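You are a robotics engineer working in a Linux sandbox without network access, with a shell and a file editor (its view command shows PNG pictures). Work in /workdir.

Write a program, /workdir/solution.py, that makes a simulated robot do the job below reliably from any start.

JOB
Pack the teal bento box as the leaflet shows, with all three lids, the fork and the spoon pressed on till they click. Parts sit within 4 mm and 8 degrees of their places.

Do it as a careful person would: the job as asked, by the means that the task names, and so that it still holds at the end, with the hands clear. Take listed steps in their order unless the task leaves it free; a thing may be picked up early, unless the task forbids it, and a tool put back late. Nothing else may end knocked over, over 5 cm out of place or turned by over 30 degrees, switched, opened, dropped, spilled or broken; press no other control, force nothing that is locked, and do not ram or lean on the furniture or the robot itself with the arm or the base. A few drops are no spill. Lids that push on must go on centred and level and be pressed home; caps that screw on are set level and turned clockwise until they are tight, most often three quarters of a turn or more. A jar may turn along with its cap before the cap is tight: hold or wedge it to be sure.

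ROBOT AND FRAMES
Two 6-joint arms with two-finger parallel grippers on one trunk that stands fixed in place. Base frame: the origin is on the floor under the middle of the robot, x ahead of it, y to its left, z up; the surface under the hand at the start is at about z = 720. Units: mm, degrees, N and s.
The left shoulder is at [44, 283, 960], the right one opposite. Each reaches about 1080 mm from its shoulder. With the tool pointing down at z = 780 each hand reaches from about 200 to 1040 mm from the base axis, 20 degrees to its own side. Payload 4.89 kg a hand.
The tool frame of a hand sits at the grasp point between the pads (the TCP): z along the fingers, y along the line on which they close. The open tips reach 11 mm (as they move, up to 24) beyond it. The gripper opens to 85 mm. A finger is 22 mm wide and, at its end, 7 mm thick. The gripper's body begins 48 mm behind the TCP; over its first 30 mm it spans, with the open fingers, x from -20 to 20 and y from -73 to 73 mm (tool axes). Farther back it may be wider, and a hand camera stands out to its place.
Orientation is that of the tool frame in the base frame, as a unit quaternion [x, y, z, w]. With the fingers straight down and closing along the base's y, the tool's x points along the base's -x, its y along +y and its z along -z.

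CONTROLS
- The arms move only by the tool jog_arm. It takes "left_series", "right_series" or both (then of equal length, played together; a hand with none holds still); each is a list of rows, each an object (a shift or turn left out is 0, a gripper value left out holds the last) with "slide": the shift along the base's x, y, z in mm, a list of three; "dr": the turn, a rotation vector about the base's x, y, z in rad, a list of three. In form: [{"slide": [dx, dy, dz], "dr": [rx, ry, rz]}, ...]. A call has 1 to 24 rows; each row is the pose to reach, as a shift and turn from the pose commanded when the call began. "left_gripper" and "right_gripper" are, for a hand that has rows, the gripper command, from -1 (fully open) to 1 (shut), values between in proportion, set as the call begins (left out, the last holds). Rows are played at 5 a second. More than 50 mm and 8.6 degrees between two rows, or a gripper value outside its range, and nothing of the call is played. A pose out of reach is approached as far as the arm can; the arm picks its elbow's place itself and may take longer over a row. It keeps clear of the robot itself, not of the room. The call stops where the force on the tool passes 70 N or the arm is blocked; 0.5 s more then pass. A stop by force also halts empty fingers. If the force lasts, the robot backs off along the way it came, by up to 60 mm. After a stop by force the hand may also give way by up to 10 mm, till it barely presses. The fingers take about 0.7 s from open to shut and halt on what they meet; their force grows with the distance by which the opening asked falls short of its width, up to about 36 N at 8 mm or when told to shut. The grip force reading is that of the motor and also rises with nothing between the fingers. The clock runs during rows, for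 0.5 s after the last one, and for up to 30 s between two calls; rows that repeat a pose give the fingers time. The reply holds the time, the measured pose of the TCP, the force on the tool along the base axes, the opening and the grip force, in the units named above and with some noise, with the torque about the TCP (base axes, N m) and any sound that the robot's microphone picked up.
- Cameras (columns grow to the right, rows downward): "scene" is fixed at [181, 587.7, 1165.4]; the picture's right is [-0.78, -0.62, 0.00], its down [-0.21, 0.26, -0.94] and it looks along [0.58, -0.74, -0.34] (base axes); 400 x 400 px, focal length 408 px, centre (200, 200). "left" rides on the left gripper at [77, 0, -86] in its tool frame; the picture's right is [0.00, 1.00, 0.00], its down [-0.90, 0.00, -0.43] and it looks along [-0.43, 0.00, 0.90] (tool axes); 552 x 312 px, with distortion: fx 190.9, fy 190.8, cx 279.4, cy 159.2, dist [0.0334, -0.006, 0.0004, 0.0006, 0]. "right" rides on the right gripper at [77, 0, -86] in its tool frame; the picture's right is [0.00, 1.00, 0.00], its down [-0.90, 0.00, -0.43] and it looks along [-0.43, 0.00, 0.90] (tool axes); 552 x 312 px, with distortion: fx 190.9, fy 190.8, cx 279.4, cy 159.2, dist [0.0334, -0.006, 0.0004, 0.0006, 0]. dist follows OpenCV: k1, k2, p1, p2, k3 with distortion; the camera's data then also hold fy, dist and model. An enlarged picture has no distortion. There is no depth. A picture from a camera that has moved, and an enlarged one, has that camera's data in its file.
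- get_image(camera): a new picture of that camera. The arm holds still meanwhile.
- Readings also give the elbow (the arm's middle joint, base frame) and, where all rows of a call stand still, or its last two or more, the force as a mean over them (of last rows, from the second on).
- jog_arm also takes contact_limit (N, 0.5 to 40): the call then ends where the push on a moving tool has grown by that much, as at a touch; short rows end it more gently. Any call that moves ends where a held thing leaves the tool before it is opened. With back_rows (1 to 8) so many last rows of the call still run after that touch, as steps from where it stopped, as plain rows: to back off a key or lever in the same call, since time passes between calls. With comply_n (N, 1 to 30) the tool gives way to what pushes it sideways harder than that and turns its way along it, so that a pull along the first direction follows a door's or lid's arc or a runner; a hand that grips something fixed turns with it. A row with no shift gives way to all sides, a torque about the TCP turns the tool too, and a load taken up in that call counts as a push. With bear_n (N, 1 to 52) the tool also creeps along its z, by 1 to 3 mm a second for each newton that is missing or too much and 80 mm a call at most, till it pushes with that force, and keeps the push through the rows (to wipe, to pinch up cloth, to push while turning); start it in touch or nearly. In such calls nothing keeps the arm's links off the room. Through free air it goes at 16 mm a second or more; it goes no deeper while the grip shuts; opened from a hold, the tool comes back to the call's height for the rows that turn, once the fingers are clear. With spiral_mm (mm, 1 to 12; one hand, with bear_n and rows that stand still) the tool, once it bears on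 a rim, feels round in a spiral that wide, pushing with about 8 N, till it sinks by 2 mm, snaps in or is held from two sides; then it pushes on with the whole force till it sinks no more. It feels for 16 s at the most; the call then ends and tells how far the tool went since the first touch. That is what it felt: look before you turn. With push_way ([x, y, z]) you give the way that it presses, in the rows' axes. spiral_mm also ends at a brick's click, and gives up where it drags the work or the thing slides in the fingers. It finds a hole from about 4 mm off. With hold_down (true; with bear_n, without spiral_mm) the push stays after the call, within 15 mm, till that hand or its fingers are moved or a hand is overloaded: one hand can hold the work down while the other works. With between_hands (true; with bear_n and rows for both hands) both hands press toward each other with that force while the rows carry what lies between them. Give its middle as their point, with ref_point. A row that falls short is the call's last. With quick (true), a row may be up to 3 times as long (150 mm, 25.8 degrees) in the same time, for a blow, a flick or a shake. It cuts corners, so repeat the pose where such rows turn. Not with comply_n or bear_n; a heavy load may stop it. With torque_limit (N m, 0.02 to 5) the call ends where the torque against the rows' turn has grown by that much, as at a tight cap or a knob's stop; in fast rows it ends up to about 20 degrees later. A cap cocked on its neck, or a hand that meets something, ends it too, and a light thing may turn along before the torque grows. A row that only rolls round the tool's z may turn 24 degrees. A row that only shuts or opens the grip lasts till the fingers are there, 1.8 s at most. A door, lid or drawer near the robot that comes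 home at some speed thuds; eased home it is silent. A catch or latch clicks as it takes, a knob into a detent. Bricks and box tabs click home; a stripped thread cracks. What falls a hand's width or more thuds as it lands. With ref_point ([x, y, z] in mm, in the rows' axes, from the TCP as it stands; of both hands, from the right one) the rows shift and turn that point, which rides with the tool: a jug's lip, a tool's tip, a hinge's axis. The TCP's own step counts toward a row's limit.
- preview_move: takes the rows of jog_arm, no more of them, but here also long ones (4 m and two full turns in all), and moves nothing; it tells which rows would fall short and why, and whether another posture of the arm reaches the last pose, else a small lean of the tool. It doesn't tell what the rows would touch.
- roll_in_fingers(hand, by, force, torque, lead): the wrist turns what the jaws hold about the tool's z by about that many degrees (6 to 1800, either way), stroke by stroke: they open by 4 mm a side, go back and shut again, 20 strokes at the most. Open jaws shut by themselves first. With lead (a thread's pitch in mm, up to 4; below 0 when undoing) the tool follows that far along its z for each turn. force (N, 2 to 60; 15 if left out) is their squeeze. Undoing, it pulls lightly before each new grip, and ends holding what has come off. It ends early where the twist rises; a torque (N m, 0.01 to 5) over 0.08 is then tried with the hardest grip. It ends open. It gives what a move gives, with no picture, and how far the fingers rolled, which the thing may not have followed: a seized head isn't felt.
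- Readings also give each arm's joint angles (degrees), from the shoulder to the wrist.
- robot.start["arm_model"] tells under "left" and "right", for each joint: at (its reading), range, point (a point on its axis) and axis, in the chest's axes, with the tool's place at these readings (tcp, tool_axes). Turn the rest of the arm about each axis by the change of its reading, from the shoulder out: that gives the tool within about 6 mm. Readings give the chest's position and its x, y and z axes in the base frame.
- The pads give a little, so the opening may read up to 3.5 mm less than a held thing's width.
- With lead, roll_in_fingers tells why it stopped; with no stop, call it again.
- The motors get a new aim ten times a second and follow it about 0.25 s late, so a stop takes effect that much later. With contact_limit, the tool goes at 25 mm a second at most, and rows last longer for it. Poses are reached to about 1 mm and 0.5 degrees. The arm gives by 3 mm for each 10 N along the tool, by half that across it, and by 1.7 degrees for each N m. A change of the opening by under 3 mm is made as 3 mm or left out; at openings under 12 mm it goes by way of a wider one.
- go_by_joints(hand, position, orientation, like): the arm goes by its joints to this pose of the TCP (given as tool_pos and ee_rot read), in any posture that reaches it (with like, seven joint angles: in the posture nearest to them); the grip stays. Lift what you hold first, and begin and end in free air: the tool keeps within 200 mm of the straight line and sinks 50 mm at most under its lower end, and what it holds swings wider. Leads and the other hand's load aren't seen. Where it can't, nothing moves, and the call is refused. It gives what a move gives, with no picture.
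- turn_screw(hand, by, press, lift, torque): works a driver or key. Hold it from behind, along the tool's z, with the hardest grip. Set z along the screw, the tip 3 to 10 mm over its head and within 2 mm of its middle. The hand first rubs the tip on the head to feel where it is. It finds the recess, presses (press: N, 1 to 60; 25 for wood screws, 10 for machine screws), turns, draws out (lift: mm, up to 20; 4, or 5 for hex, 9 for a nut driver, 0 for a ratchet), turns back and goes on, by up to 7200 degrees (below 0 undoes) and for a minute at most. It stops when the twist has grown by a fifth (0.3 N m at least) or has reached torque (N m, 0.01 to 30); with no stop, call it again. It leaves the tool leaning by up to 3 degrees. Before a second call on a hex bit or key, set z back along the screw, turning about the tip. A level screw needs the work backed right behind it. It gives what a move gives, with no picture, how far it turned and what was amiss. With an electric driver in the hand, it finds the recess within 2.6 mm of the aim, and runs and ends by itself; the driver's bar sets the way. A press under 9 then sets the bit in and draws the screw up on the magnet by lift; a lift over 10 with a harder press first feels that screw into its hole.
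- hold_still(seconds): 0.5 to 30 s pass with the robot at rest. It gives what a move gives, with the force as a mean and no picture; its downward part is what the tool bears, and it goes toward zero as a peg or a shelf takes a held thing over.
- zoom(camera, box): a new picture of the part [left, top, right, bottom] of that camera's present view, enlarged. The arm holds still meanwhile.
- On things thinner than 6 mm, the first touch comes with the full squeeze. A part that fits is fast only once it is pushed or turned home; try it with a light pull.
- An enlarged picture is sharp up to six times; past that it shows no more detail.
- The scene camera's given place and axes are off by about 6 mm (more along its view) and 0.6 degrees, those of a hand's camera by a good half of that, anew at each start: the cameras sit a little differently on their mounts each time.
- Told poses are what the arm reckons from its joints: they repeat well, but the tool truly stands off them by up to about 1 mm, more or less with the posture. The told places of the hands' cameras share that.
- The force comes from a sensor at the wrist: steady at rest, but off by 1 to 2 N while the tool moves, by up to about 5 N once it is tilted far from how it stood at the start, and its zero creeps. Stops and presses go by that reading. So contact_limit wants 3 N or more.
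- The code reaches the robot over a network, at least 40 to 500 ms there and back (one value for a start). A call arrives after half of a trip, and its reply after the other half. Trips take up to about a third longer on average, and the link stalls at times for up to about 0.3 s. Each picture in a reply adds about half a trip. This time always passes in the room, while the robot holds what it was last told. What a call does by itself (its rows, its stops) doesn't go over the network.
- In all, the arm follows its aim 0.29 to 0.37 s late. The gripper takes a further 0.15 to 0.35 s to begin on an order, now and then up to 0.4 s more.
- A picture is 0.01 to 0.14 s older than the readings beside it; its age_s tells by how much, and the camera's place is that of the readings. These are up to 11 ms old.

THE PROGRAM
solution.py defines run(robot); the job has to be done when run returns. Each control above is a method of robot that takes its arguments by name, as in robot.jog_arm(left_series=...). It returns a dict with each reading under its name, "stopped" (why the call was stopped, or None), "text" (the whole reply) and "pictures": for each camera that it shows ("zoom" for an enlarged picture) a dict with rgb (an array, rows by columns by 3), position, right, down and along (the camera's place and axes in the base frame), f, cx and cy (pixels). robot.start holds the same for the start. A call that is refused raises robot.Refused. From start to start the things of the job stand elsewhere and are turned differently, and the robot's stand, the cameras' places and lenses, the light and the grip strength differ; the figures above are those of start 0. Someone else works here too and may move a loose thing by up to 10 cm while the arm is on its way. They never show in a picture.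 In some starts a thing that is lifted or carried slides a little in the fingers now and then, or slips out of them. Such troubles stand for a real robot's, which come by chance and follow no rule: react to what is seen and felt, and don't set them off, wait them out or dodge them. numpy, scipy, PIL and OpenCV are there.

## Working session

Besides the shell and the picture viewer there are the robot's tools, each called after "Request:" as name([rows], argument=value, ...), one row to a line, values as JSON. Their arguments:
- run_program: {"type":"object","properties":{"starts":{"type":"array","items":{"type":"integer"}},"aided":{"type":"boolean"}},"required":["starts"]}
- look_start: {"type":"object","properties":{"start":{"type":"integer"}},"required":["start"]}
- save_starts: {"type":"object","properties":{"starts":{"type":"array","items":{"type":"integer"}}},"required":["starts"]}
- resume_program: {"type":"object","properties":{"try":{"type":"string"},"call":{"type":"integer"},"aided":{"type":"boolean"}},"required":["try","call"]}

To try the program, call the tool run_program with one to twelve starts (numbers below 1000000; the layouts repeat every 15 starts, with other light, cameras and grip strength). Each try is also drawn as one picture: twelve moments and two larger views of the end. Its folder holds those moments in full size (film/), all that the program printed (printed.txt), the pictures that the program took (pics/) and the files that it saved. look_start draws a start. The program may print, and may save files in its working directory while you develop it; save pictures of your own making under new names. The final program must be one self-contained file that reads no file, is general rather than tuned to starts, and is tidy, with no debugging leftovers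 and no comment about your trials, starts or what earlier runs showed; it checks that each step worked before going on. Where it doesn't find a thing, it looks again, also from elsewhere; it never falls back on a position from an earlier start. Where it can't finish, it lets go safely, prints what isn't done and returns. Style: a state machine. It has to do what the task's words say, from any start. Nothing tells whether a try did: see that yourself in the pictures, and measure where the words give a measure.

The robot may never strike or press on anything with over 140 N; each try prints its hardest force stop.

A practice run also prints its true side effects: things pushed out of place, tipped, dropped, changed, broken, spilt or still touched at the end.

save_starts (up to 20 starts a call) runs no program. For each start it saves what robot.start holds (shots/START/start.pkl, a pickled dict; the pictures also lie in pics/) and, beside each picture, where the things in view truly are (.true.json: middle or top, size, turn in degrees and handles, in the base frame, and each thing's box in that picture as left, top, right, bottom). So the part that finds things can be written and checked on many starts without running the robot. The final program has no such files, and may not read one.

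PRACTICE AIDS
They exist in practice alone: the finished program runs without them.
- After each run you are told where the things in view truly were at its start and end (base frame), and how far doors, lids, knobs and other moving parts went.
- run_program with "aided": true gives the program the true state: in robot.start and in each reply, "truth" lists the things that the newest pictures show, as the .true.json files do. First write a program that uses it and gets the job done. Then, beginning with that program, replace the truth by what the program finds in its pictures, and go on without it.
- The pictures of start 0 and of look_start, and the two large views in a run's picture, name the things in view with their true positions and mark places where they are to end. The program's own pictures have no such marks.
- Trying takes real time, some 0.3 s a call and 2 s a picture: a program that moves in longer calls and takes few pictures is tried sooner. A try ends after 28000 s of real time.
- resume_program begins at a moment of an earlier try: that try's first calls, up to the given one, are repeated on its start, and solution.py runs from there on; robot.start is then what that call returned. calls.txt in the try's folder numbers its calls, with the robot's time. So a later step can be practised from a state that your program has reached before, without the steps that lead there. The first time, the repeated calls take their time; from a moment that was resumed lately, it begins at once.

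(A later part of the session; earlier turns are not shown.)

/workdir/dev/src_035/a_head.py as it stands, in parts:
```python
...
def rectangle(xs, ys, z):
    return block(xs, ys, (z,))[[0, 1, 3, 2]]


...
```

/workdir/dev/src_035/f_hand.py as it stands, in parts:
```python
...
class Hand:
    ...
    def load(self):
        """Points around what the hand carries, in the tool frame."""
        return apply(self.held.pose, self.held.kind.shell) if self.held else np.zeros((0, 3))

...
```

```bash
cd /workdir && sed -n 1,300p src/g_find.py
```

```text
# ---------------------------------------------------------------------------------------------
# Finding the box and the parts
# ---------------------------------------------------------------------------------------------

def find_box(view):
    """The box's pose from one picture, or None."""
    teal = ((view.mask("teal") > 0.5) & (view.clear > 0)).astype(np.uint8)
    count, labels, stats, _ = cv2.connectedComponentsWithStats(teal)
    for label in 1 + np.argsort(-stats[1:count, cv2.CC_STAT_AREA])[:3]:
        points = view.on_level(np.argwhere(labels == label)[:, ::-1], BOARD_Z + RIM / 2)
        middle, _, angle = cv2.minAreaRect(points[:, :2].astype(np.float32))
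        starts = [shift(*middle, BOARD_Z) @ turn("z", (about + 90) % 180 - 90) for about in (angle, angle + 90)]
        best = max((fit(BOX, start, [view], (30, 30, 8, 0, 0, 10), 25) for start in starts), key=lambda one: one.match)
        if best.match > 0.55 and best.shown > 0.6:
            return shift(z=BOARD_Z - best.pose[2, 3]) @ best.pose
    return None


def calibrate(views, box):
    """Fits the camera's mount and the box's pose to pictures of the box and the hand's own pads."""
    def errors(values):
        for view in views + pad_views:
            view.set_mount(values[:7])
        pose = nudged(box, values[7:])
        return np.concatenate([edge_errors(edges, pose, view) for edges, view in zip(on_box, views)]
                              + [edge_errors(edges, view.tool, view) for edges, view in zip(on_pads, pad_views)])

    spread = np.array([4, 4, 4, 0.01, 0.01, 0.01, 0.004, 15, 15, 0.3, 1e-6, 1e-6, 0.03])
    values, pad_views = np.zeros(13), [copy(view) for view in views]
    for reach in (12, 9, 6, 4, 3, 2, 1.5, 1.2):
        on_box, on_pads = [], []
        for view, pad_view in zip(views, pad_views):
            bodies = finger_bodies(view.width)
            for one, hiding, margin in ((view, bodies, reach / 2), (pad_view, bodies[2:], 1.0)):
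                one.set_mount(values[:7])
                one.clear = np.ones_like(one.clear)
                for body in hiding:
                    one.hide(apply(one.tool, body), margin)
            on_box.append(find_edges(BOX, nudged(box, values[7:]), view, reach))
            on_pads.append(find_edges(Outline(DARK, bodies[:2], shade=1), view.tool, pad_view, reach * 0.7))
        values = solve(errors, values, spread, reach / 2)
    seen = sum(edges["seen"] for edges in on_box + on_pads)
    return values[:7], Fit(nudged(box, values[7:]), np.sum(np.abs(errors(values)) < 0.8) / max(seen, 1), 1.0)


def plainest(*fits):
    """The first of the fits that matches about as well as any."""
    best = max(one.match for one in fits)
    return next(one for one in fits if one.match >= best - 0.05 - 0.3 * (1 - best))


def levelled(kind, pose, levels=()):
    """The pose, turned level about the thing's middle and set down on the nearest of the levels."""
    frame = resting_frame(kind, pose)[1]
    middle = apply(inverse(frame) @ pose, kind.middle)
    flat = shift(*apply(pose, kind.middle)) @ turn("z", heading(frame)) @ shift(*-middle)
    flat[2, 3] = min(levels, key=lambda level: abs(level - flat[2, 3]), default=flat[2, 3])
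    return flat @ inverse(frame) @ pose


def measure(kind, pose, views, terrain, levels, reach=8.0):
    """Fits a thing near the pose: flat on one of the levels, unless it plainly lies otherwise."""
    def fit_from(start, reach, rise, tilt):
        return fit(kind.outline, start, views, (reach, reach, rise, tilt, tilt, 10), reach, terrain)

    level = fit_from(levelled(kind, pose), reach, 4, 0)
    free = max(fit_from(level.pose, 2.4, 3, 10), fit_from(pose, 3, 3, 10), fit_from(pose, reach, reach, 10),
               key=lambda one: one.match)
    level = max(level, fit_from(levelled(kind, free.pose), 2.4, 3, 0), key=lambda one: one.match)
    possible = [one for one in (level, free) if apply(one.pose, kind.points)[:, 2].min() > min(levels) - 2.5]
    return plainest(fit_from(levelled(kind, level.pose, levels), 2.4, 0, 0), *possible)


def measure_held(kind, held, width, view, others):
    """Fits a thing between the pads, where it may have slid or even swung; poses are in the tool frame."""
    def fit_within(spread, reach):
        return fit(kind.outline, view.tool @ held @ shape, [view], spread, reach, axes=view.tool[:3, :3])

    view = without_lookalikes(view, kind, others)
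    squash = min((view.width + 1.2) / width, 1) if kind.give else 1
    shape = pose_of(rotation=held[:3, :3].T @ np.diag([1, squash, 1]) @ held[:3, :3])
    shape = shift(*kind.middle) @ shape @ shift(*-kind.middle)
    slides = [fit_within((3, 0.1, 3, 0, 0, 0), reach) for reach in (6, 12)]
    askew = fit_within((0.7, 0.7, 0.5, 1, 0, 1), 3)
    slid = plainest(fit_within((0.5, 0.1, 0.2, 0, 0, 0), 2), *(one for one in slides if one.match > 0.7), askew)
    swung = plainest(*(fit_within((size, 0.3, size, 1, 2.5 * size, 1), reach) for size, reach in ((4, 4), (6, 9), (10, 18))))
    swing = math.degrees(np.linalg.norm(turn_between(slid.pose, swung.pose)))
    best = swung if swung.match > max(slid.match + 0.05 + 0.015 * min(swing, 16), 0.7) else slid
    return Fit(inverse(view.tool) @ best.pose @ np.linalg.inv(shape), best.match, best.shown)


def colour_share(kind, pose, views, terrain):
    """The share of the thing's visible inside that has its colours, in the view that shows most of them."""
    points = apply(pose, kind.filling)
    shares = [0.0]
    for view in views:
        pixels = view.project(points)
        seen = (view.sample(view.clear, pixels) > 0.99) & terrain.shows(points, view.eye)
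        if seen.mean() > 0.3:
            shares.append(float(view.sample(view.mask(*kind.outline.colours), pixels)[seen].mean()))
    return max(shares)


def believable(kind, found, views, terrain):
    """Whether a fit's outline lies on edges; a patchy one will do if the colour is right throughout."""
    return found.match >= max(0.35, 0.78 - 0.6 * colour_share(kind, found.pose, views, terrain))


def still_there(thing, views, terrain):
    """False if the views plainly show that the thing is no longer where it was."""
    points = apply(thing.pose, thing.kind.skin)
    if np.mean(terrain.height(points) > points[:, 2]) > 0.7:
        return True
    found = fit(thing.kind.outline, thing.pose, views, (2, 2, 0, 0, 0, 2), 3, terrain)
    return found.shown < 0.25 or (distance(found.pose, thing.pose) < 3 and believable(thing.kind, found, views, terrain))


def apart(box, other):
    """How far the box's corners lie apart in two poses."""
    return np.linalg.norm(apply(box, OPEN_BOX.points) - apply(other, OPEN_BOX.points), axis=1).max()


def measure_box(box, views):
    """The pose of the open box, if the views show that it has been pushed; else the given pose."""
    found = fit(BOX, box, views, (8, 8, 0, 0, 0, 4), 8)
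    if found.match < 0.6:
        others = [fit(BOX, start, views, (8, 8, 0, 0, 0, 4), 8) for start in map(find_box, views) if start is not None]
        found = max([found] + others, key=lambda one: one.match)
    pose = max((found.pose @ turn("z", about) for about in (0, 180)), key=lambda pose: pose[:3, 0] @ box[:3, 0])
    return pose if found.match > 0.55 and apart(pose, box) > 1.5 else box


def without_lookalikes(view, kind, things, streaked=False):
    """The view, with the things that have the kind's colours marked as hiding what they cover.

    If asked, so are those that are only `streaked` with them, save where a solid patch of the colours shows.
    """
    masked, colours = copy(view), view.mask(*kind.outline.colours)
    masked.clear = view.clear.copy()
    for thing in things:
        pixels = view.project(apply(thing.pose, thing.kind.skin))
        similar = thing.kind is kind or view.sample(colours - 0.4, pixels) @ view.sample(view.clear, pixels) > 0
        similar |= streaked and (kind, thing.kind) == (BROCCOLI_CUP, DIVIDER)
        similar |= streaked and (kind, thing.kind) == (PICK, WRAP)
        if similar and view.depth(thing.middle) > thing.kind.radius + 20:
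            before = masked.clear.copy()
            for body in thing.bodies():
                masked.hide(body, 1.5)
            if not similar:
                size = math.ceil(6 * view.focal / view.depth(thing.middle))
                patches = cv2.morphologyEx((colours > 0.5).astype(np.uint8), cv2.MORPH_OPEN, np.ones((size, size)))
                masked.clear = np.where(widened(patches, size // 2), before, masked.clear)
    return masked


class Likeness:
    """Rates many poses of a thing at once by how its colours fill the views around a spot."""

    WAYS = circle(1, 0, 12)[:, :2]

    def __init__(self, kind, spot, views, terrain):
        self.kind, self.corner = kind, spot[:2] - (kind.radius + 90)
        ticks = np.arange(0, 2 * kind.radius + 180, 1.5)
        cells = block(ticks + self.corner[0], ticks + self.corner[1], (0,))
        self.heights = terrain.height(cells).reshape(len(ticks), -1).astype(np.float32)
        self.sights = [sight for sight in (self.sight(view, spot) for view in views) if sight]

    def ground(self, points):
        cells = np.clip(np.round((points[..., :2] - self.corner) / 1.5).astype(int), 0, len(self.heights) - 1)
        return self.heights[cells[..., 0], cells[..., 1]]

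    def sight(self, view, spot):
        """What a view tells: the thing's blob, the distance from it, and down to what height each pixel sees."""
        scale = view.focal / view.depth(spot)
        blob = ((view.mask(*self.kind.outline.colours) > 0.5) & (view.clear > 0)).astype(np.uint8)
        blob = cv2.morphologyEx(blob, cv2.MORPH_OPEN, np.ones((3, 3)))
        blob = cv2.morphologyEx(blob, cv2.MORPH_CLOSE, np.ones((5, 5)))
        _, labels, stats, middles = cv2.connectedComponentsWithStats(blob)
        areas = stats[:, cv2.CC_STAT_AREA] / scale ** 2
        areas *= np.linalg.norm(middles - view.project(spot), axis=1) / scale < self.kind.radius + 30
        areas[0] = 0
        if areas.max() < 25:
            return None
        blob = (areas > 0.2 * areas.max())[labels]
        outside = cv2.distanceTransform((~blob & (view.clear > 0)).astype(np.uint8), cv2.DIST_L2, 3) / scale
        pixels = np.argwhere(np.ones_like(blob[::3, ::3]))[:, ::-1] * 3
        floor = np.full(len(pixels), TABLE_Z - 20, np.float32)
        for z in np.arange(self.heights.min(), min(self.heights.max(), BOARD_Z + 90), 1.5):
            floor[self.ground(view.on_level(pixels, z)) >= z - 0.1] = z
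        floor = cv2.resize(floor.reshape(blob[::3, ::3].shape), None, fx=3, fy=3, interpolation=cv2.INTER_NEAREST)
        inside = np.argwhere(blob)[:, ::-1]
        return view, scale, outside, floor, (inside @ self.WAYS.T).max(axis=0), inside.mean(axis=0)

    def middle(self):
        """The point nearest to the rays through the middles of the blobs."""
        matrix, target = 1e-4 * np.eye(3), np.zeros(3)
        for view, *_, pixel in self.sights:
            point = view.on_level(pixel, BOARD_Z + 20)[0]
            off_ray = np.eye(3) - 0.98 * np.outer(*[unit(point - view.eye)] * 2)
            matrix, target = matrix + off_ray, target + (off_ray + 1e-4 * np.eye(3) / len(self.sights)) @ point
        return np.linalg.solve(matrix, target)

    def misfit(self, poses):
        """Roughly in mm: how far the thing sticks out of the blobs, falls short of them, sinks in or floats."""
        points = self.kind.skin @ np.swapaxes(poses[:, :3, :3], 1, 2) + poses[:, None, :3, 3]
        heights = points[..., 2] - self.ground(points)
        total = np.zeros(len(poses))
        for view, scale, outside, floor, reach, _ in self.sights:
            pixels = view.project(points)
            seen = points[..., 2] > view.sample(floor, pixels) - 4
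            total += 3 * np.mean(np.where(seen, np.minimum(view.sample(outside, pixels), 12), 0.2), axis=1)
            total += np.mean(np.clip((reach - (pixels @ self.WAYS.T).max(axis=1)) / scale, 0, 12), axis=1)
        sunk, floating = np.clip(-heights - 4, 0, 6).mean(axis=1), np.clip(heights.min(axis=1) - 2, 0, 15)
        return total / len(self.sights) + 2 * sunk + 0.15 * floating

    def best_poses(self, count):
        """Lets a crowd of poses creep toward a better fit; returns the best that differ from each other."""
        def strewn(poses, mm, degrees):
            turns = Rotation.from_rotvec(random.normal(0, math.radians(degrees), (len(poses), 3))).as_matrix()
            moved = poses.copy()
            moved[:, :3, :3] = turns @ poses[:, :3, :3]
            moved[:, :3, 3] += (poses - moved)[:, :3, :3] @ self.kind.middle + random.normal(0, mm, (len(poses), 3))
            return moved

        random = np.random.default_rng(0)
        crowd = strewn(np.repeat(shift(*(self.middle() - self.kind.middle))[None], 4000, axis=0), 3, 360)
        crowd = crowd[np.argsort(self.misfit(crowd))[:60]]
        for size in np.geomspace(7, 0.4, 16):
            angle = min(2.2 * size, 70 * size / self.kind.radius)
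            brood = np.stack([crowd] + [strewn(crowd, size, angle) for _ in range(24)])
            misfits = self.misfit(brood.reshape(-1, 4, 4)).reshape(brood.shape[:2])
            crowd = brood[misfits.argmin(axis=0), np.arange(len(crowd))]
        best = []
        for pose in crowd[np.argsort(misfits.min(axis=0))]:
            gaps = [cdist(apply(pose, self.kind.skin), apply(other, self.kind.skin)).min(axis=1).mean() for other in best]
            if len(best) < count and min(gaps, default=np.inf) > 0.14 * self.kind.radius:
                best.append(pose)
        return best


def pinwheel_on_top(pose, views):
    """How plainly the views show red and green stripes on a wrap's top and none on its underside; below 0 the reverse."""
    votes = 0.0
    for view, (z, outward) in product(views, ((25.5, 1), (0, -1))):
        face = apply(pose, np.vstack([circle(radius, z) for radius in np.arange(5, 16, 0.8)]))
        facing = outward * pose[:3, 2] @ unit(view.eye - face.mean(axis=0))
        pixels = view.project(face)
        seen = (view.sample(view.clear, pixels) > 0.99) & (view.sample(view.mask("warm"), pixels) > 0.3)
        if facing > 0.1 and seen.mean() > 0.3:
            red, green, _ = view.sample(view.rgb, pixels)[seen].T
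            stripes = np.ptp(np.percentile((red - green) / (red + green + 0.2), (15, 85)))
            votes += outward * facing * seen.mean() * (min(stripes, 0.12) - 0.06)
    return votes


def wrong_way_up(kind, pose, views):
    """Whether the views belie the pose of a wrap, or of a pot lid: its top is plain, while its underside has a rim."""
    if kind is WRAP:
        return pinwheel_on_top(pose, views) < 0
    if kind is not POT_LID or abs(pose[2, 2]) < 0.4:
        return False
    upright = pose[2, 2] > 0
    rings = apply(pose, [circle(radius, 9.5 * upright) for radius in (21.5, 22.5, 23.5, 24.5, 25.3)])
    values = np.hstack([view.sample(view.hsv[..., 2], view.project(rings)) for view in views])
    return upright == (np.median(np.ptp(values, axis=0) / (values.max(axis=0) + 0.01)) > 0.15)


def search_pose(kind, spot, views, terrain, levels, hints=()):
    """The fit of a thing that lies at one of the hinted poses, or else anyhow near the spot; or None."""
    likeness = Likeness(kind, spot, views, terrain)
    if not likeness.sights:
        return None
    hinted = [measure(kind, hint, views, terrain, [hint[2, 3]], 4.0) for hint in hints]
    hinted = [one for one in hinted if one.match > 0.4 and colour_share(kind, one.pose, views, terrain) > 0.8]
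    flips = [UPRIGHT, OVERTURNED] + [turn("z", 180), turn("y", 180)] * (kind is BIG_LID)
    starts = [kind.turned(pose, flip) for pose in likeness.best_poses(4) for flip in flips
              if not (kind.reversible or kind is BIG_LID) or (pose @ flip)[2, 2] >= 0]
    fits = [measure(kind, start, views, terrain, levels, 4.0) for start in starts]
    misfits = likeness.misfit(np.array([one.pose for one in hinted + fits]))
    scores = [one.match - misfit / 8 + 0.02 * one.pose[2, 2] - 0.6 * wrong_way_up(kind, one.pose, views)
              + 0.2 * (number < len(hinted)) for number, (one, misfit) in enumerate(zip(hinted + fits, misfits))]
    best = int(np.argmax(scores))
    return (hinted + fits)[best] if scores[best] > 0.15 or best < len(hinted) else None


CELL = 2.0


def footprint(bodies, shape, origin):
    """The cells that the bodies cover, seen from above, in a map that begins at `origin`."""
    cells = np.zeros(shape, np.uint8)
    for body in bodies:
        corners = np.round(16 * (body[:, :2] - origin)[:, ::-1] / CELL).astype(np.int32)
        cv2.fillConvexPoly(cells, cv2.convexHull(corners), 1, shift=4)
    return cells


def widened(cells, margin):
```

```bash
cd /workdir && cat > dev/pm.py <<'E'
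import sys,glob,json,os,numpy as np
from PIL import Image,ImageDraw
def zooms(run):
    fs=sorted(glob.glob(f'/workdir/runs/{run}/pics/*_zoom.png'),key=lambda f:int(os.path.basename(f).split('_')[0]))
    calls=[l.split() for l in open(f'/workdir/runs/{run}/calls.txt')]
    zc=[(int(c[0]),float(c[1])) for c in calls if c[3]=='zoom']
    return fs,zc
if __name__=='__main__':
    run=sys.argv[1]; fs,zc=zooms(run)
    if len(sys.argv)==2:
        print(len(fs),len(zc))
        for i,(f,c) in enumerate(zip(fs,zc)):
            j=json.load(open(f[:-4]+'.json')); p=np.array(j['position']); a=np.array(j['along'])
            print(i,c[0],int(c[1]),p.round().astype(int).tolist(),int(j['f']),end=' | ' if i%3<2 else '\n')
    else:
        idx=[]
        for a in sys.argv[2].split(','):
            idx+=list(range(int(a.split('-')[0]),int(a.split('-')[-1])+1))
        cols=int(sys.argv[3]) if len(sys.argv)>3 else 4; W=1600//cols if cols>2 else 700; H=int(W*312/552)
        M=Image.new('RGB',(W*cols,H*((len(idx)+cols-1)//cols)))
        for k,i in enumerate(idx):
            im=Image.open(fs[i]).convert('RGB').resize((W,H),Image.LANCZOS); d=ImageDraw.Draw(im); d.rectangle((0,0,120,12),fill='black'); d.text((2,0),f'#{i} c{zc[i][0]} {zc[i][1]:.0f}s',fill='yellow')
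            M.paste(im,(k%cols*W,k//cols*H))
        M.save('/tmp/m.png')
E
python dev/pm.py 035_start410 | sed -n '1p;22,60p'; ls runs/035_start410/pics | sort -n | sed -n 5,16p | tr '\n' ' '
```

```text
319 319
60 217 412 [822, -218, 917] 684 | 61 219 415 [774, 62, 870] 458 | 62 221 417 [795, 10, 857] 497
63 226 427 [875, -162, 879] 386 | 64 233 438 [875, -162, 864] 504 | 65 235 440 [848, -113, 877] 465
66 238 450 [860, 253, 885] 614 | 67 240 451 [836, 203, 867] 596 | 68 245 461 [800, -14, 900] 449
69 252 473 [800, -15, 878] 616 | 70 254 475 [774, -63, 888] 620 | 71 257 486 [635, 239, 868] 565
72 259 488 [658, 188, 853] 609 | 73 264 498 [872, -84, 879] 453 | 74 271 510 [871, -86, 866] 623
75 273 511 [846, -37, 878] 579 | 76 275 515 [649, -101, 885] 641 | 77 277 516 [613, -61, 870] 654
78 282 526 [802, -74, 896] 481 | 79 289 538 [801, -72, 878] 683 | 80 291 539 [779, -21, 887] 648
81 294 552 [747, 44, 910] 955 | 82 296 554 [758, 94, 909] 957 | 83 302 569 [804, 6, 847] 650
84 309 582 [803, 6, 841] 952 | 85 311 584 [820, -46, 859] 952 | 86 313 596 [714, -169, 888] 966
87 315 598 [764, -197, 892] 960 | 88 321 612 [702, 140, 891] 620 | 89 328 622 [702, 141, 885] 960
90 330 624 [684, 88, 887] 955 | 91 337 645 [729, -7, 845] 642 | 92 339 647 [751, -57, 858] 485
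93 346 660 [729, -8, 840] 935 | 94 348 662 [751, -58, 859] 927 | 95 352 675 [800, -62, 955] 567
96 354 677 [800, 51, 956] 557 | 97 356 680 [916, 52, 955] 567 | 98 358 683 [898, -53, 956] 547
99 360 685 [845, 89, 1060] 368 | 100 362 688 [826, 320, 1059] 368 | 101 364 690 [616, 319, 1060] 368
102 366 693 [616, 89, 1059] 368 | 103 370 705 [846, -249, 1059] 368 | 104 372 707 [828, -480, 1058] 368
105 374 710 [618, -480, 1059] 368 | 106 376 712 [616, -249, 1059] 368 | 107 380 724 [810, -73, 956] 570
108 382 727 [810, 44, 956] 559 | 109 384 729 [924, 43, 956] 562 | 110 386 733 [908, -62, 957] 552
111 388 735 [936, -42, 1059] 368 | 112 390 737 [985, 149, 1059] 368 | 113 392 740 [775, 150, 1059] 368
114 394 742 [777, -81, 1059] 368 | 115 399 758 [968, -94, 1058] 368 | 116 401 761 [988, -309, 1058] 368
117 403 763 [778, -310, 1059] 368 | 118 405 766 [776, -80, 1059] 368 | 119 407 770 [906, -149, 1188] 368
120 409 772 [886, -379, 1189] 368 | 121 411 775 [677, -380, 1188] 368 | 122 413 777 [676, -151, 1189] 368
123 418 793 [905, -10, 1189] 368 | 124 420 795 [886, 220, 1189] 368 | 125 422 798 [675, 219, 1190] 368
126 424 800 [676, -11, 1190] 368 | 127 426 804 [948, 39, 1120] 368 | 128 428 807 [946, 259, 1119] 368
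129 430 809 [736, 259, 1119] 368 | 130 432 812 [736, 30, 1119] 368 | 131 437 827 [966, -189, 1119] 368
132 439 829 [948, -419, 1119] 368 | 133 441 832 [737, -420, 1120] 368 | 134 443 834 [737, -190, 1118] 368
135 445 838 [847, -250, 1059] 368 | 136 447 841 [826, -479, 1059] 368 | 137 449 843 [618, -480, 1059] 368
138 451 846 [617, -249, 1058] 368 | 139 455 857 [846, 90, 1059] 368 | 140 457 860 [826, 320, 1060] 368
141 459 862 [615, 319, 1059] 368 | 142 461 865 [616, 89, 1060] 368 | 143 464 875 [755, -113, 951] 562
144 466 878 [755, 2, 950] 561 | 145 468 882 [870, 2, 950] 544 | 146 470 884 [871, -114, 950] 564
147 472 891 [968, -93, 1059] 368 | 148 474 893 [988, -309, 1059] 368 | 149 476 896 [777, -310, 1058] 368
150 478 898 [777, -80, 1058] 368 | 151 483 914 [936, -43, 1059] 368 | 152 485 917 [986, 150, 1060] 368
153 487 919 [776, 150, 1059] 368 | 154 489 922 [776, -80, 1060] 368 | 155 491 926 [907, -11, 1190] 368
156 493 928 [885, 220, 1189] 368 | 157 495 930 [676, 220, 1189] 368 | 158 497 933 [676, -10, 1189] 368
159 502 948 [907, -148, 1188] 368 | 160 504 950 [888, -379, 1189] 368 | 161 506 953 [676, -380, 1188] 368
162 508 955 [677, -149, 1189] 368 | 163 510 960 [966, -190, 1118] 368 | 164 512 963 [947, -420, 1119] 368
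165 514 965 [738, -420, 1118] 368 | 166 516 968 [737, -190, 1119] 368 | 167 521 982 [947, 39, 1120] 368
168 523 985 [945, 260, 1120] 368 | 169 525 987 [736, 259, 1119] 368 | 170 527 990 [736, 29, 1119] 368
171 531 1003 [758, -114, 950] 564 | 172 533 1006 [759, 2, 951] 561 | 173 535 1010 [874, 2, 950] 550
174 537 1012 [873, -112, 951] 564 | 175 539 1018 [846, -249, 1058] 368 | 176 541 1021 [828, -480, 1059] 368
000_scene.json 000_scene.png 005_zoom.json 005_zoom.png 008_zoom.json 008_zoom.png 011_zoom.json 011_zoom.png 015_zoom.json 015_zoom.png 017_zoom.json 017_zoom.png 
```

```bash
cd /workdir && python dev/pm.py 035_start410 83-98 4
```

```text
(no output)
```

View /tmp/m.png

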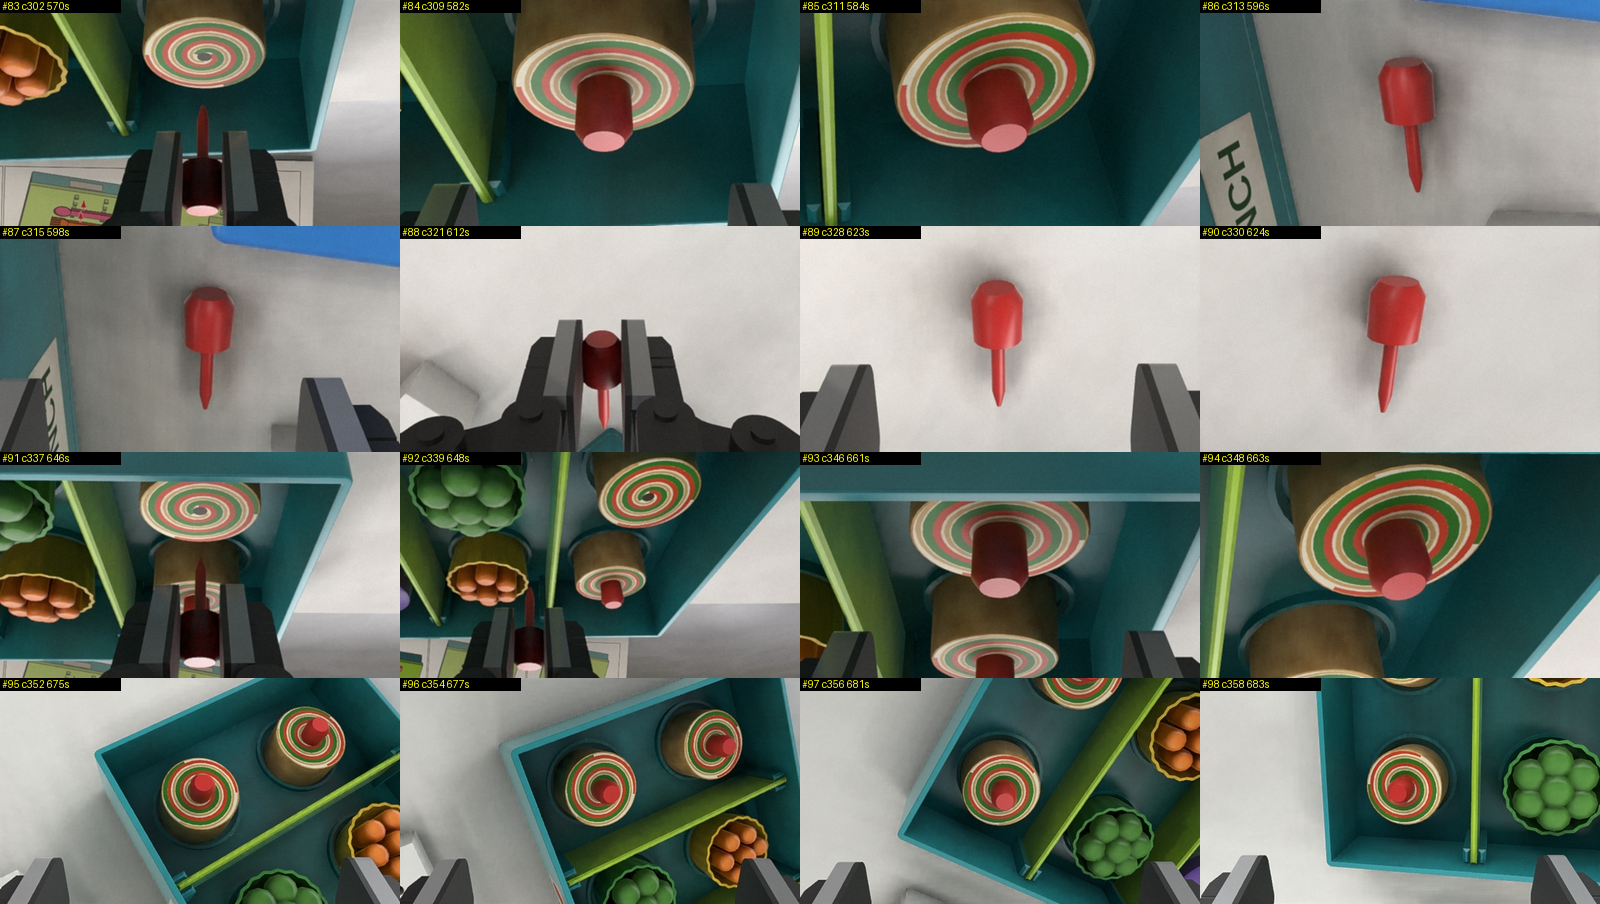

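```bash
cd /workdir && cat src/c_vision.py | sed -n 5,240p
```

```text
# Hue from and to, least and greatest saturation.
COLOURS = {
    "teal": (172, 196, 0.30, 1.1), "blue": (194, 228, 0.32, 1.1), "purple": (240, 285, 0.20, 1.1),
    "pink": (322, 349, 0.22, 1.1), "red": (348, 371, 0.30, 1.1), "pepper": (9, 20, 0.33, 1.1),
    "orange": (19, 33, 0.50, 1.1), "yellow": (34, 58, 0.55, 1.1), "tofu": (50, 72, 0.12, 0.42),
    "lime": (71, 95, 0.22, 1.1), "green": (95, 140, 0.28, 1.1), "warm": (-5, 125, 0.17, 1.1),
    "sage": (72, 148, 0.16, 0.40),
}
DARK = ("dark",)


def ramp(value, middle, width):
    return np.clip((value - middle) / width + 0.5, 0, 1)


def share_of(hsv, colours):
    """How much, from 0 to 1, each pixel is of one of the colours."""
    hue, saturation, value = np.moveaxis(hsv, 2, 0)
    if colours == DARK:
        return np.maximum(ramp(-saturation, -0.33, 0.15) * ramp(-value, -0.52, 0.1), ramp(-value, -0.13, 0.04))
    shares = []
    for low, high, least, most in (COLOURS[colour] for colour in colours):
        off = np.abs((hue - (low + high) / 2 + 180) % 360 - 180)
        shares.append(ramp(-off, (low - high) / 2, 3) * ramp(saturation, least, least / 2) * ramp(-saturation, -most, 0.1))
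    return np.minimum(sum(shares), 1) * ramp(value, 0.1, 0.06)


class View:
    """One picture of a hand's camera, taken with the tool at `position`.

    `mount` corrects the camera: a shift and a turn in its own axes, and its focal length.
    """

    def __init__(self, picture, position, mount, white=np.ones(3)):
        axes = np.column_stack([picture["right"], picture["down"], picture["along"]])
        self.tool = pose_of(position, Rotation.from_matrix(axes).as_matrix() @ CAMERA[:3, :3].T)
        self.told_focal = float(picture["f"])
        self.centre = np.array([picture["cx"], picture["cy"]]) - 0.5
        self.rgb = (np.asarray(picture["rgb"]) / (255.0 * white)).astype(np.float32)
        self.smooth = cv2.GaussianBlur(self.rgb, (0, 0), 0.8)
        self.hsv = cv2.cvtColor(self.smooth, cv2.COLOR_RGB2HSV)
        clipped = ramp(self.smooth * white, 0.975, 0.02) * (self.hsv[..., 1:2] > 0.15)
        self.unclipped = cv2.cvtColor(self.smooth * (1 + 0.22 * clipped.astype(np.float32)), cv2.COLOR_RGB2HSV)
        self.masks = {}
        self.clear = np.ones(self.rgb.shape[:2], np.float32)
        self.set_mount(mount)

    def set_mount(self, mount):
        self.pose = self.tool @ CAMERA @ nudged(np.eye(4), mount)
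        self.eye = self.pose[:3, 3]
        self.focal = self.told_focal * (1 + mount[6])

    def depth(self, points):
        return (points - self.eye) @ self.pose[:3, 2]

    def project(self, points):
        local = (points - self.eye) @ self.pose[:3, :3]
        return local[..., :2] / np.maximum(local[..., 2:], 5.0) * self.focal + self.centre

    def on_level(self, pixels, z):
        flat = (np.atleast_2d(pixels) - self.centre) / self.focal
        rays = np.column_stack([flat, np.ones(len(flat))]) @ self.pose[:3, :3].T
        return self.eye + rays * (z - self.eye[2]) / np.minimum(rays[:, 2:], -1e-3)

    def cover(self, points):
        """The mask of the pixels that a convex body covers."""
        mask = np.zeros(self.rgb.shape[:2], np.uint8)
        cv2.fillConvexPoly(mask, cv2.convexHull(np.round(self.project(points)).astype(np.int32)), 1)
        return mask > 0

    def hide(self, points, margin=0.0):
        """Marks what a convex body hides, and `margin` mm around it."""
        spread = block(*[(-margin, margin)] * 3)
        self.clear[self.cover((points[:, None] + spread).reshape(-1, 3))] = 0

    def mask(self, *colours):
        """How much each pixel is of one of the colours, or would be if the picture were not overexposed."""
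        if colours not in self.masks:
            self.masks[colours] = np.maximum(share_of(self.hsv, colours), share_of(self.unclipped, colours))
        return self.masks[colours]

    @staticmethod
    def sample(image, pixels):
        grid = pixels.astype(np.float32).reshape(len(pixels), -1, 2)
        values = cv2.remap(image, grid[..., 0], grid[..., 1], cv2.INTER_LINEAR)
        return values.reshape(pixels.shape[:-1] + image.shape[2:])


def white_of(rgb):
    """The colour cast of a picture, from its bright and nearly grey pixels."""
    pixels = np.asarray(rgb, float).reshape(-1, 3)
    high, low = pixels.max(axis=1), pixels.min(axis=1)
    grey = pixels[(high - low < 0.28 * high) & (high > 100) & (high < 250)]
    return np.median(grey / grey.mean(axis=1, keepdims=True), axis=0) if len(grey) > 500 else np.ones(3)


# ---------------------------------------------------------------------------------------------
# Fitting outlines
# ---------------------------------------------------------------------------------------------

@dataclass
class Outline:
    """How a thing looks: convex bodies that stand out by colour, and loops drawn on its top.

    Overturned, it shows its `under` loops instead. The `vague` bodies belong to it too, but have no
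    edges to go by. `shade` is how much a change of brightness counts as an edge of a body, beside a
    change of colour.
    """
    colours: tuple
    bodies: list
    loops: tuple = ()
    vague: tuple = ()
    under: tuple = ()
    shade: float = 0.1


def walk(points, pixels, step):
    """Evenly spaced points along a closed convex loop, and their outward normals in the picture."""
    closed = np.vstack([pixels, pixels[:1]])
    edges = np.diff(closed, axis=0)
    lengths = np.linalg.norm(edges, axis=1) + 1e-9
    ends = np.concatenate([[0], np.cumsum(lengths)])
    along = np.linspace(0, ends[-1], int(np.clip(ends[-1] / step, 8, 300)), endpoint=False)
    index = np.searchsorted(ends, along, side="right") - 1
    share = ((along - ends[index]) / lengths[index])[:, None]
    spots = points[index] * (1 - share) + points[(index + 1) % len(points)] * share
    normals = edges[index][:, ::-1] * (1, -1) / lengths[index, None]
    outward = np.sign(np.sum(normals * (pixels[index] - pixels.mean(axis=0)), axis=1))
    return spots, normals * outward[:, None]


def outline_points(outline, pose, view, with_loops=True):
    """The outline's points in the thing's own frame, their normals, and which are silhouette."""
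    hulls = []
    for body in [*outline.bodies, *outline.vague]:
        pixels = view.project(apply(pose, body)).astype(np.float32)
        order = cv2.convexHull(pixels, returnPoints=False)[:, 0]
        hulls.append((body[order], pixels[order]))
    found = []
    for number, (points, pixels) in enumerate(hulls[:len(outline.bodies)]):
        spots, normals = walk(points, pixels, 4.0)
        free = np.ones(len(spots), bool)
        for _, other in hulls[:number] + hulls[number + 1:]:
            free &= np.array([cv2.pointPolygonTest(other, tuple(pixel), True) < -2
                              for pixel in view.project(apply(pose, spots))], bool)
        free[0] |= not free.any()
        found.append((spots[free], normals[free], np.ones(free.sum(), bool)))
    eye = apply(inverse(pose), view.eye)
    loops = [loop for loop in outline.loops if eye[2] > loop[0, 2]] + [loop for loop in outline.under if eye[2] < loop[0, 2]]
    for loop in loops if with_loops else ():
        spots, normals = walk(loop, view.project(apply(pose, loop)), 4.0)
        found.append((spots, normals, np.zeros(len(spots), bool)))
    return [np.concatenate(column) for column in zip(*found)]


def find_edges(outline, pose, view, reach, terrain=None):
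    """Seeks the true edge up to `reach` mm beside each outline point that is in plain view."""
    spots, normals, silhouette = outline_points(outline, pose, view, reach < 2.5)
    world = apply(pose, spots)
    pixels, scale = view.project(world), view.focal / np.maximum(view.depth(world), 5.0)
    span = float(np.clip(reach * np.median(scale), 2.0, 60.0))
    offsets = np.arange(-math.ceil(span) - 3, math.ceil(span) + 3.1, 0.5)
    lines = pixels[:, None] + offsets[:, None] * normals[:, None]
    clear = view.sample(view.clear, lines) > 0.99
    inside = view.sample(view.mask(*outline.colours), lines)
    colour = view.sample(view.smooth, lines)
    colour -= np.where(silhouette, 1 - outline.shade, 0.3)[:, None, None] * colour.mean(axis=2, keepdims=True)
    slope = np.linalg.norm(colour[:, 7:-5] - colour[:, 5:-7], axis=2)
    gate = inside[:, :-12] * (1 - inside[:, 12:] * silhouette[:, None]) * clear[:, :-12] * clear[:, 12:]
    offsets = offsets[6:-6]
    score = np.minimum(slope, 0.02 + 0.2 * slope) * gate * (1 - 0.5 * (offsets / (span + 1)) ** 2)
    best = np.argmax(score, axis=1)
    rows = np.arange(len(best))
    near = np.abs(offsets - offsets[best, None]) <= 1.5
    peak = np.maximum(slope - 0.6 * (slope * near).max(axis=1, keepdims=True), 0) * near + 1e-9 * near
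    offset = (peak * offsets).sum(axis=1) / peak.sum(axis=1)
    seen = clear[:, len(clear[0]) // 2 - 6] & clear[:, len(clear[0]) // 2 + 6]
    if outline.colours != DARK:
        seen &= view.sample(view.hsv, pixels - 3 * normals)[:, 2] > 0.11
    if terrain is not None:
        seen &= terrain.shows(world, view.eye)
    good = seen & (score[rows, best] > 0.006)
    return {"spots": spots[good], "normals": normals[good], "scale": scale[good], "seen": int(seen.sum()),
            "pixels": (pixels + offset[:, None] * normals)[good], "all": len(spots)}


def edge_errors(edges, pose, view):
    """How far, in mm, the outline lies outside the edges that were found."""
    gaps = view.project(apply(pose, edges["spots"])) - edges["pixels"]
    return np.sum(gaps * edges["normals"], axis=1) / edges["scale"]


def solve(errors, start, spread, tolerance, prior=None):
    """Robust least squares; `spread` tells how far each value is expected to lie from the prior."""
    values = np.array(start, float)
    prior = np.zeros(len(values)) if prior is None else prior
    for _ in range(3):
        now = errors(values)
        slopes = np.column_stack([(errors(values + 1e-4 * way) - now) / 1e-4 for way in np.eye(len(values))])
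        weights = 1 / (1 + (now / tolerance) ** 2) ** 2
        normal = slopes.T @ (slopes * weights[:, None]) + np.diag(1 / spread ** 2)
        values -= np.linalg.solve(normal, slopes.T @ (weights * now) + (values - prior) / spread ** 2)
    return values


@dataclass
class Fit:
    """A fitted pose, the share of its visible outline that lies on edges, and the share that is visible."""
    pose: np.ndarray
    match: float
    shown: float


def fit(outline, pose, views, spread, reach, terrain=None, axes=np.eye(3)):
    """Moves the outline onto the edges in the views, from up to `reach` mm off.

    `spread` is how far it is expected to move along and about the `axes`, in mm and degrees.
    """
    def moved(step):
        return nudged(pose, np.concatenate([axes @ step[:3], axes @ step[3:]]))

    def errors(step):
        return np.concatenate([edge_errors(edges, moved(step), view) for edges, view in zip(found, views)])

    spread = np.concatenate([spread[:3], np.radians(spread[3:])]) + 1e-6
    values = np.zeros(6)
    for span in [reach, *np.geomspace(reach, 1.2, 2 + round(math.log2(reach)))]:
        found = [find_edges(outline, moved(values), view, span, terrain) for view in views]
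        values = solve(errors, values, spread, span / 2)
    tolerance = np.maximum(0.6, 1 / np.concatenate([edges["scale"] for edges in found]))
    seen, count = (sum(edges[key] for edges in found) for key in ("seen", "all"))
    return Fit(moved(values), np.sum(np.abs(errors(values)) < tolerance) / max(seen, 20), seen / count)
```

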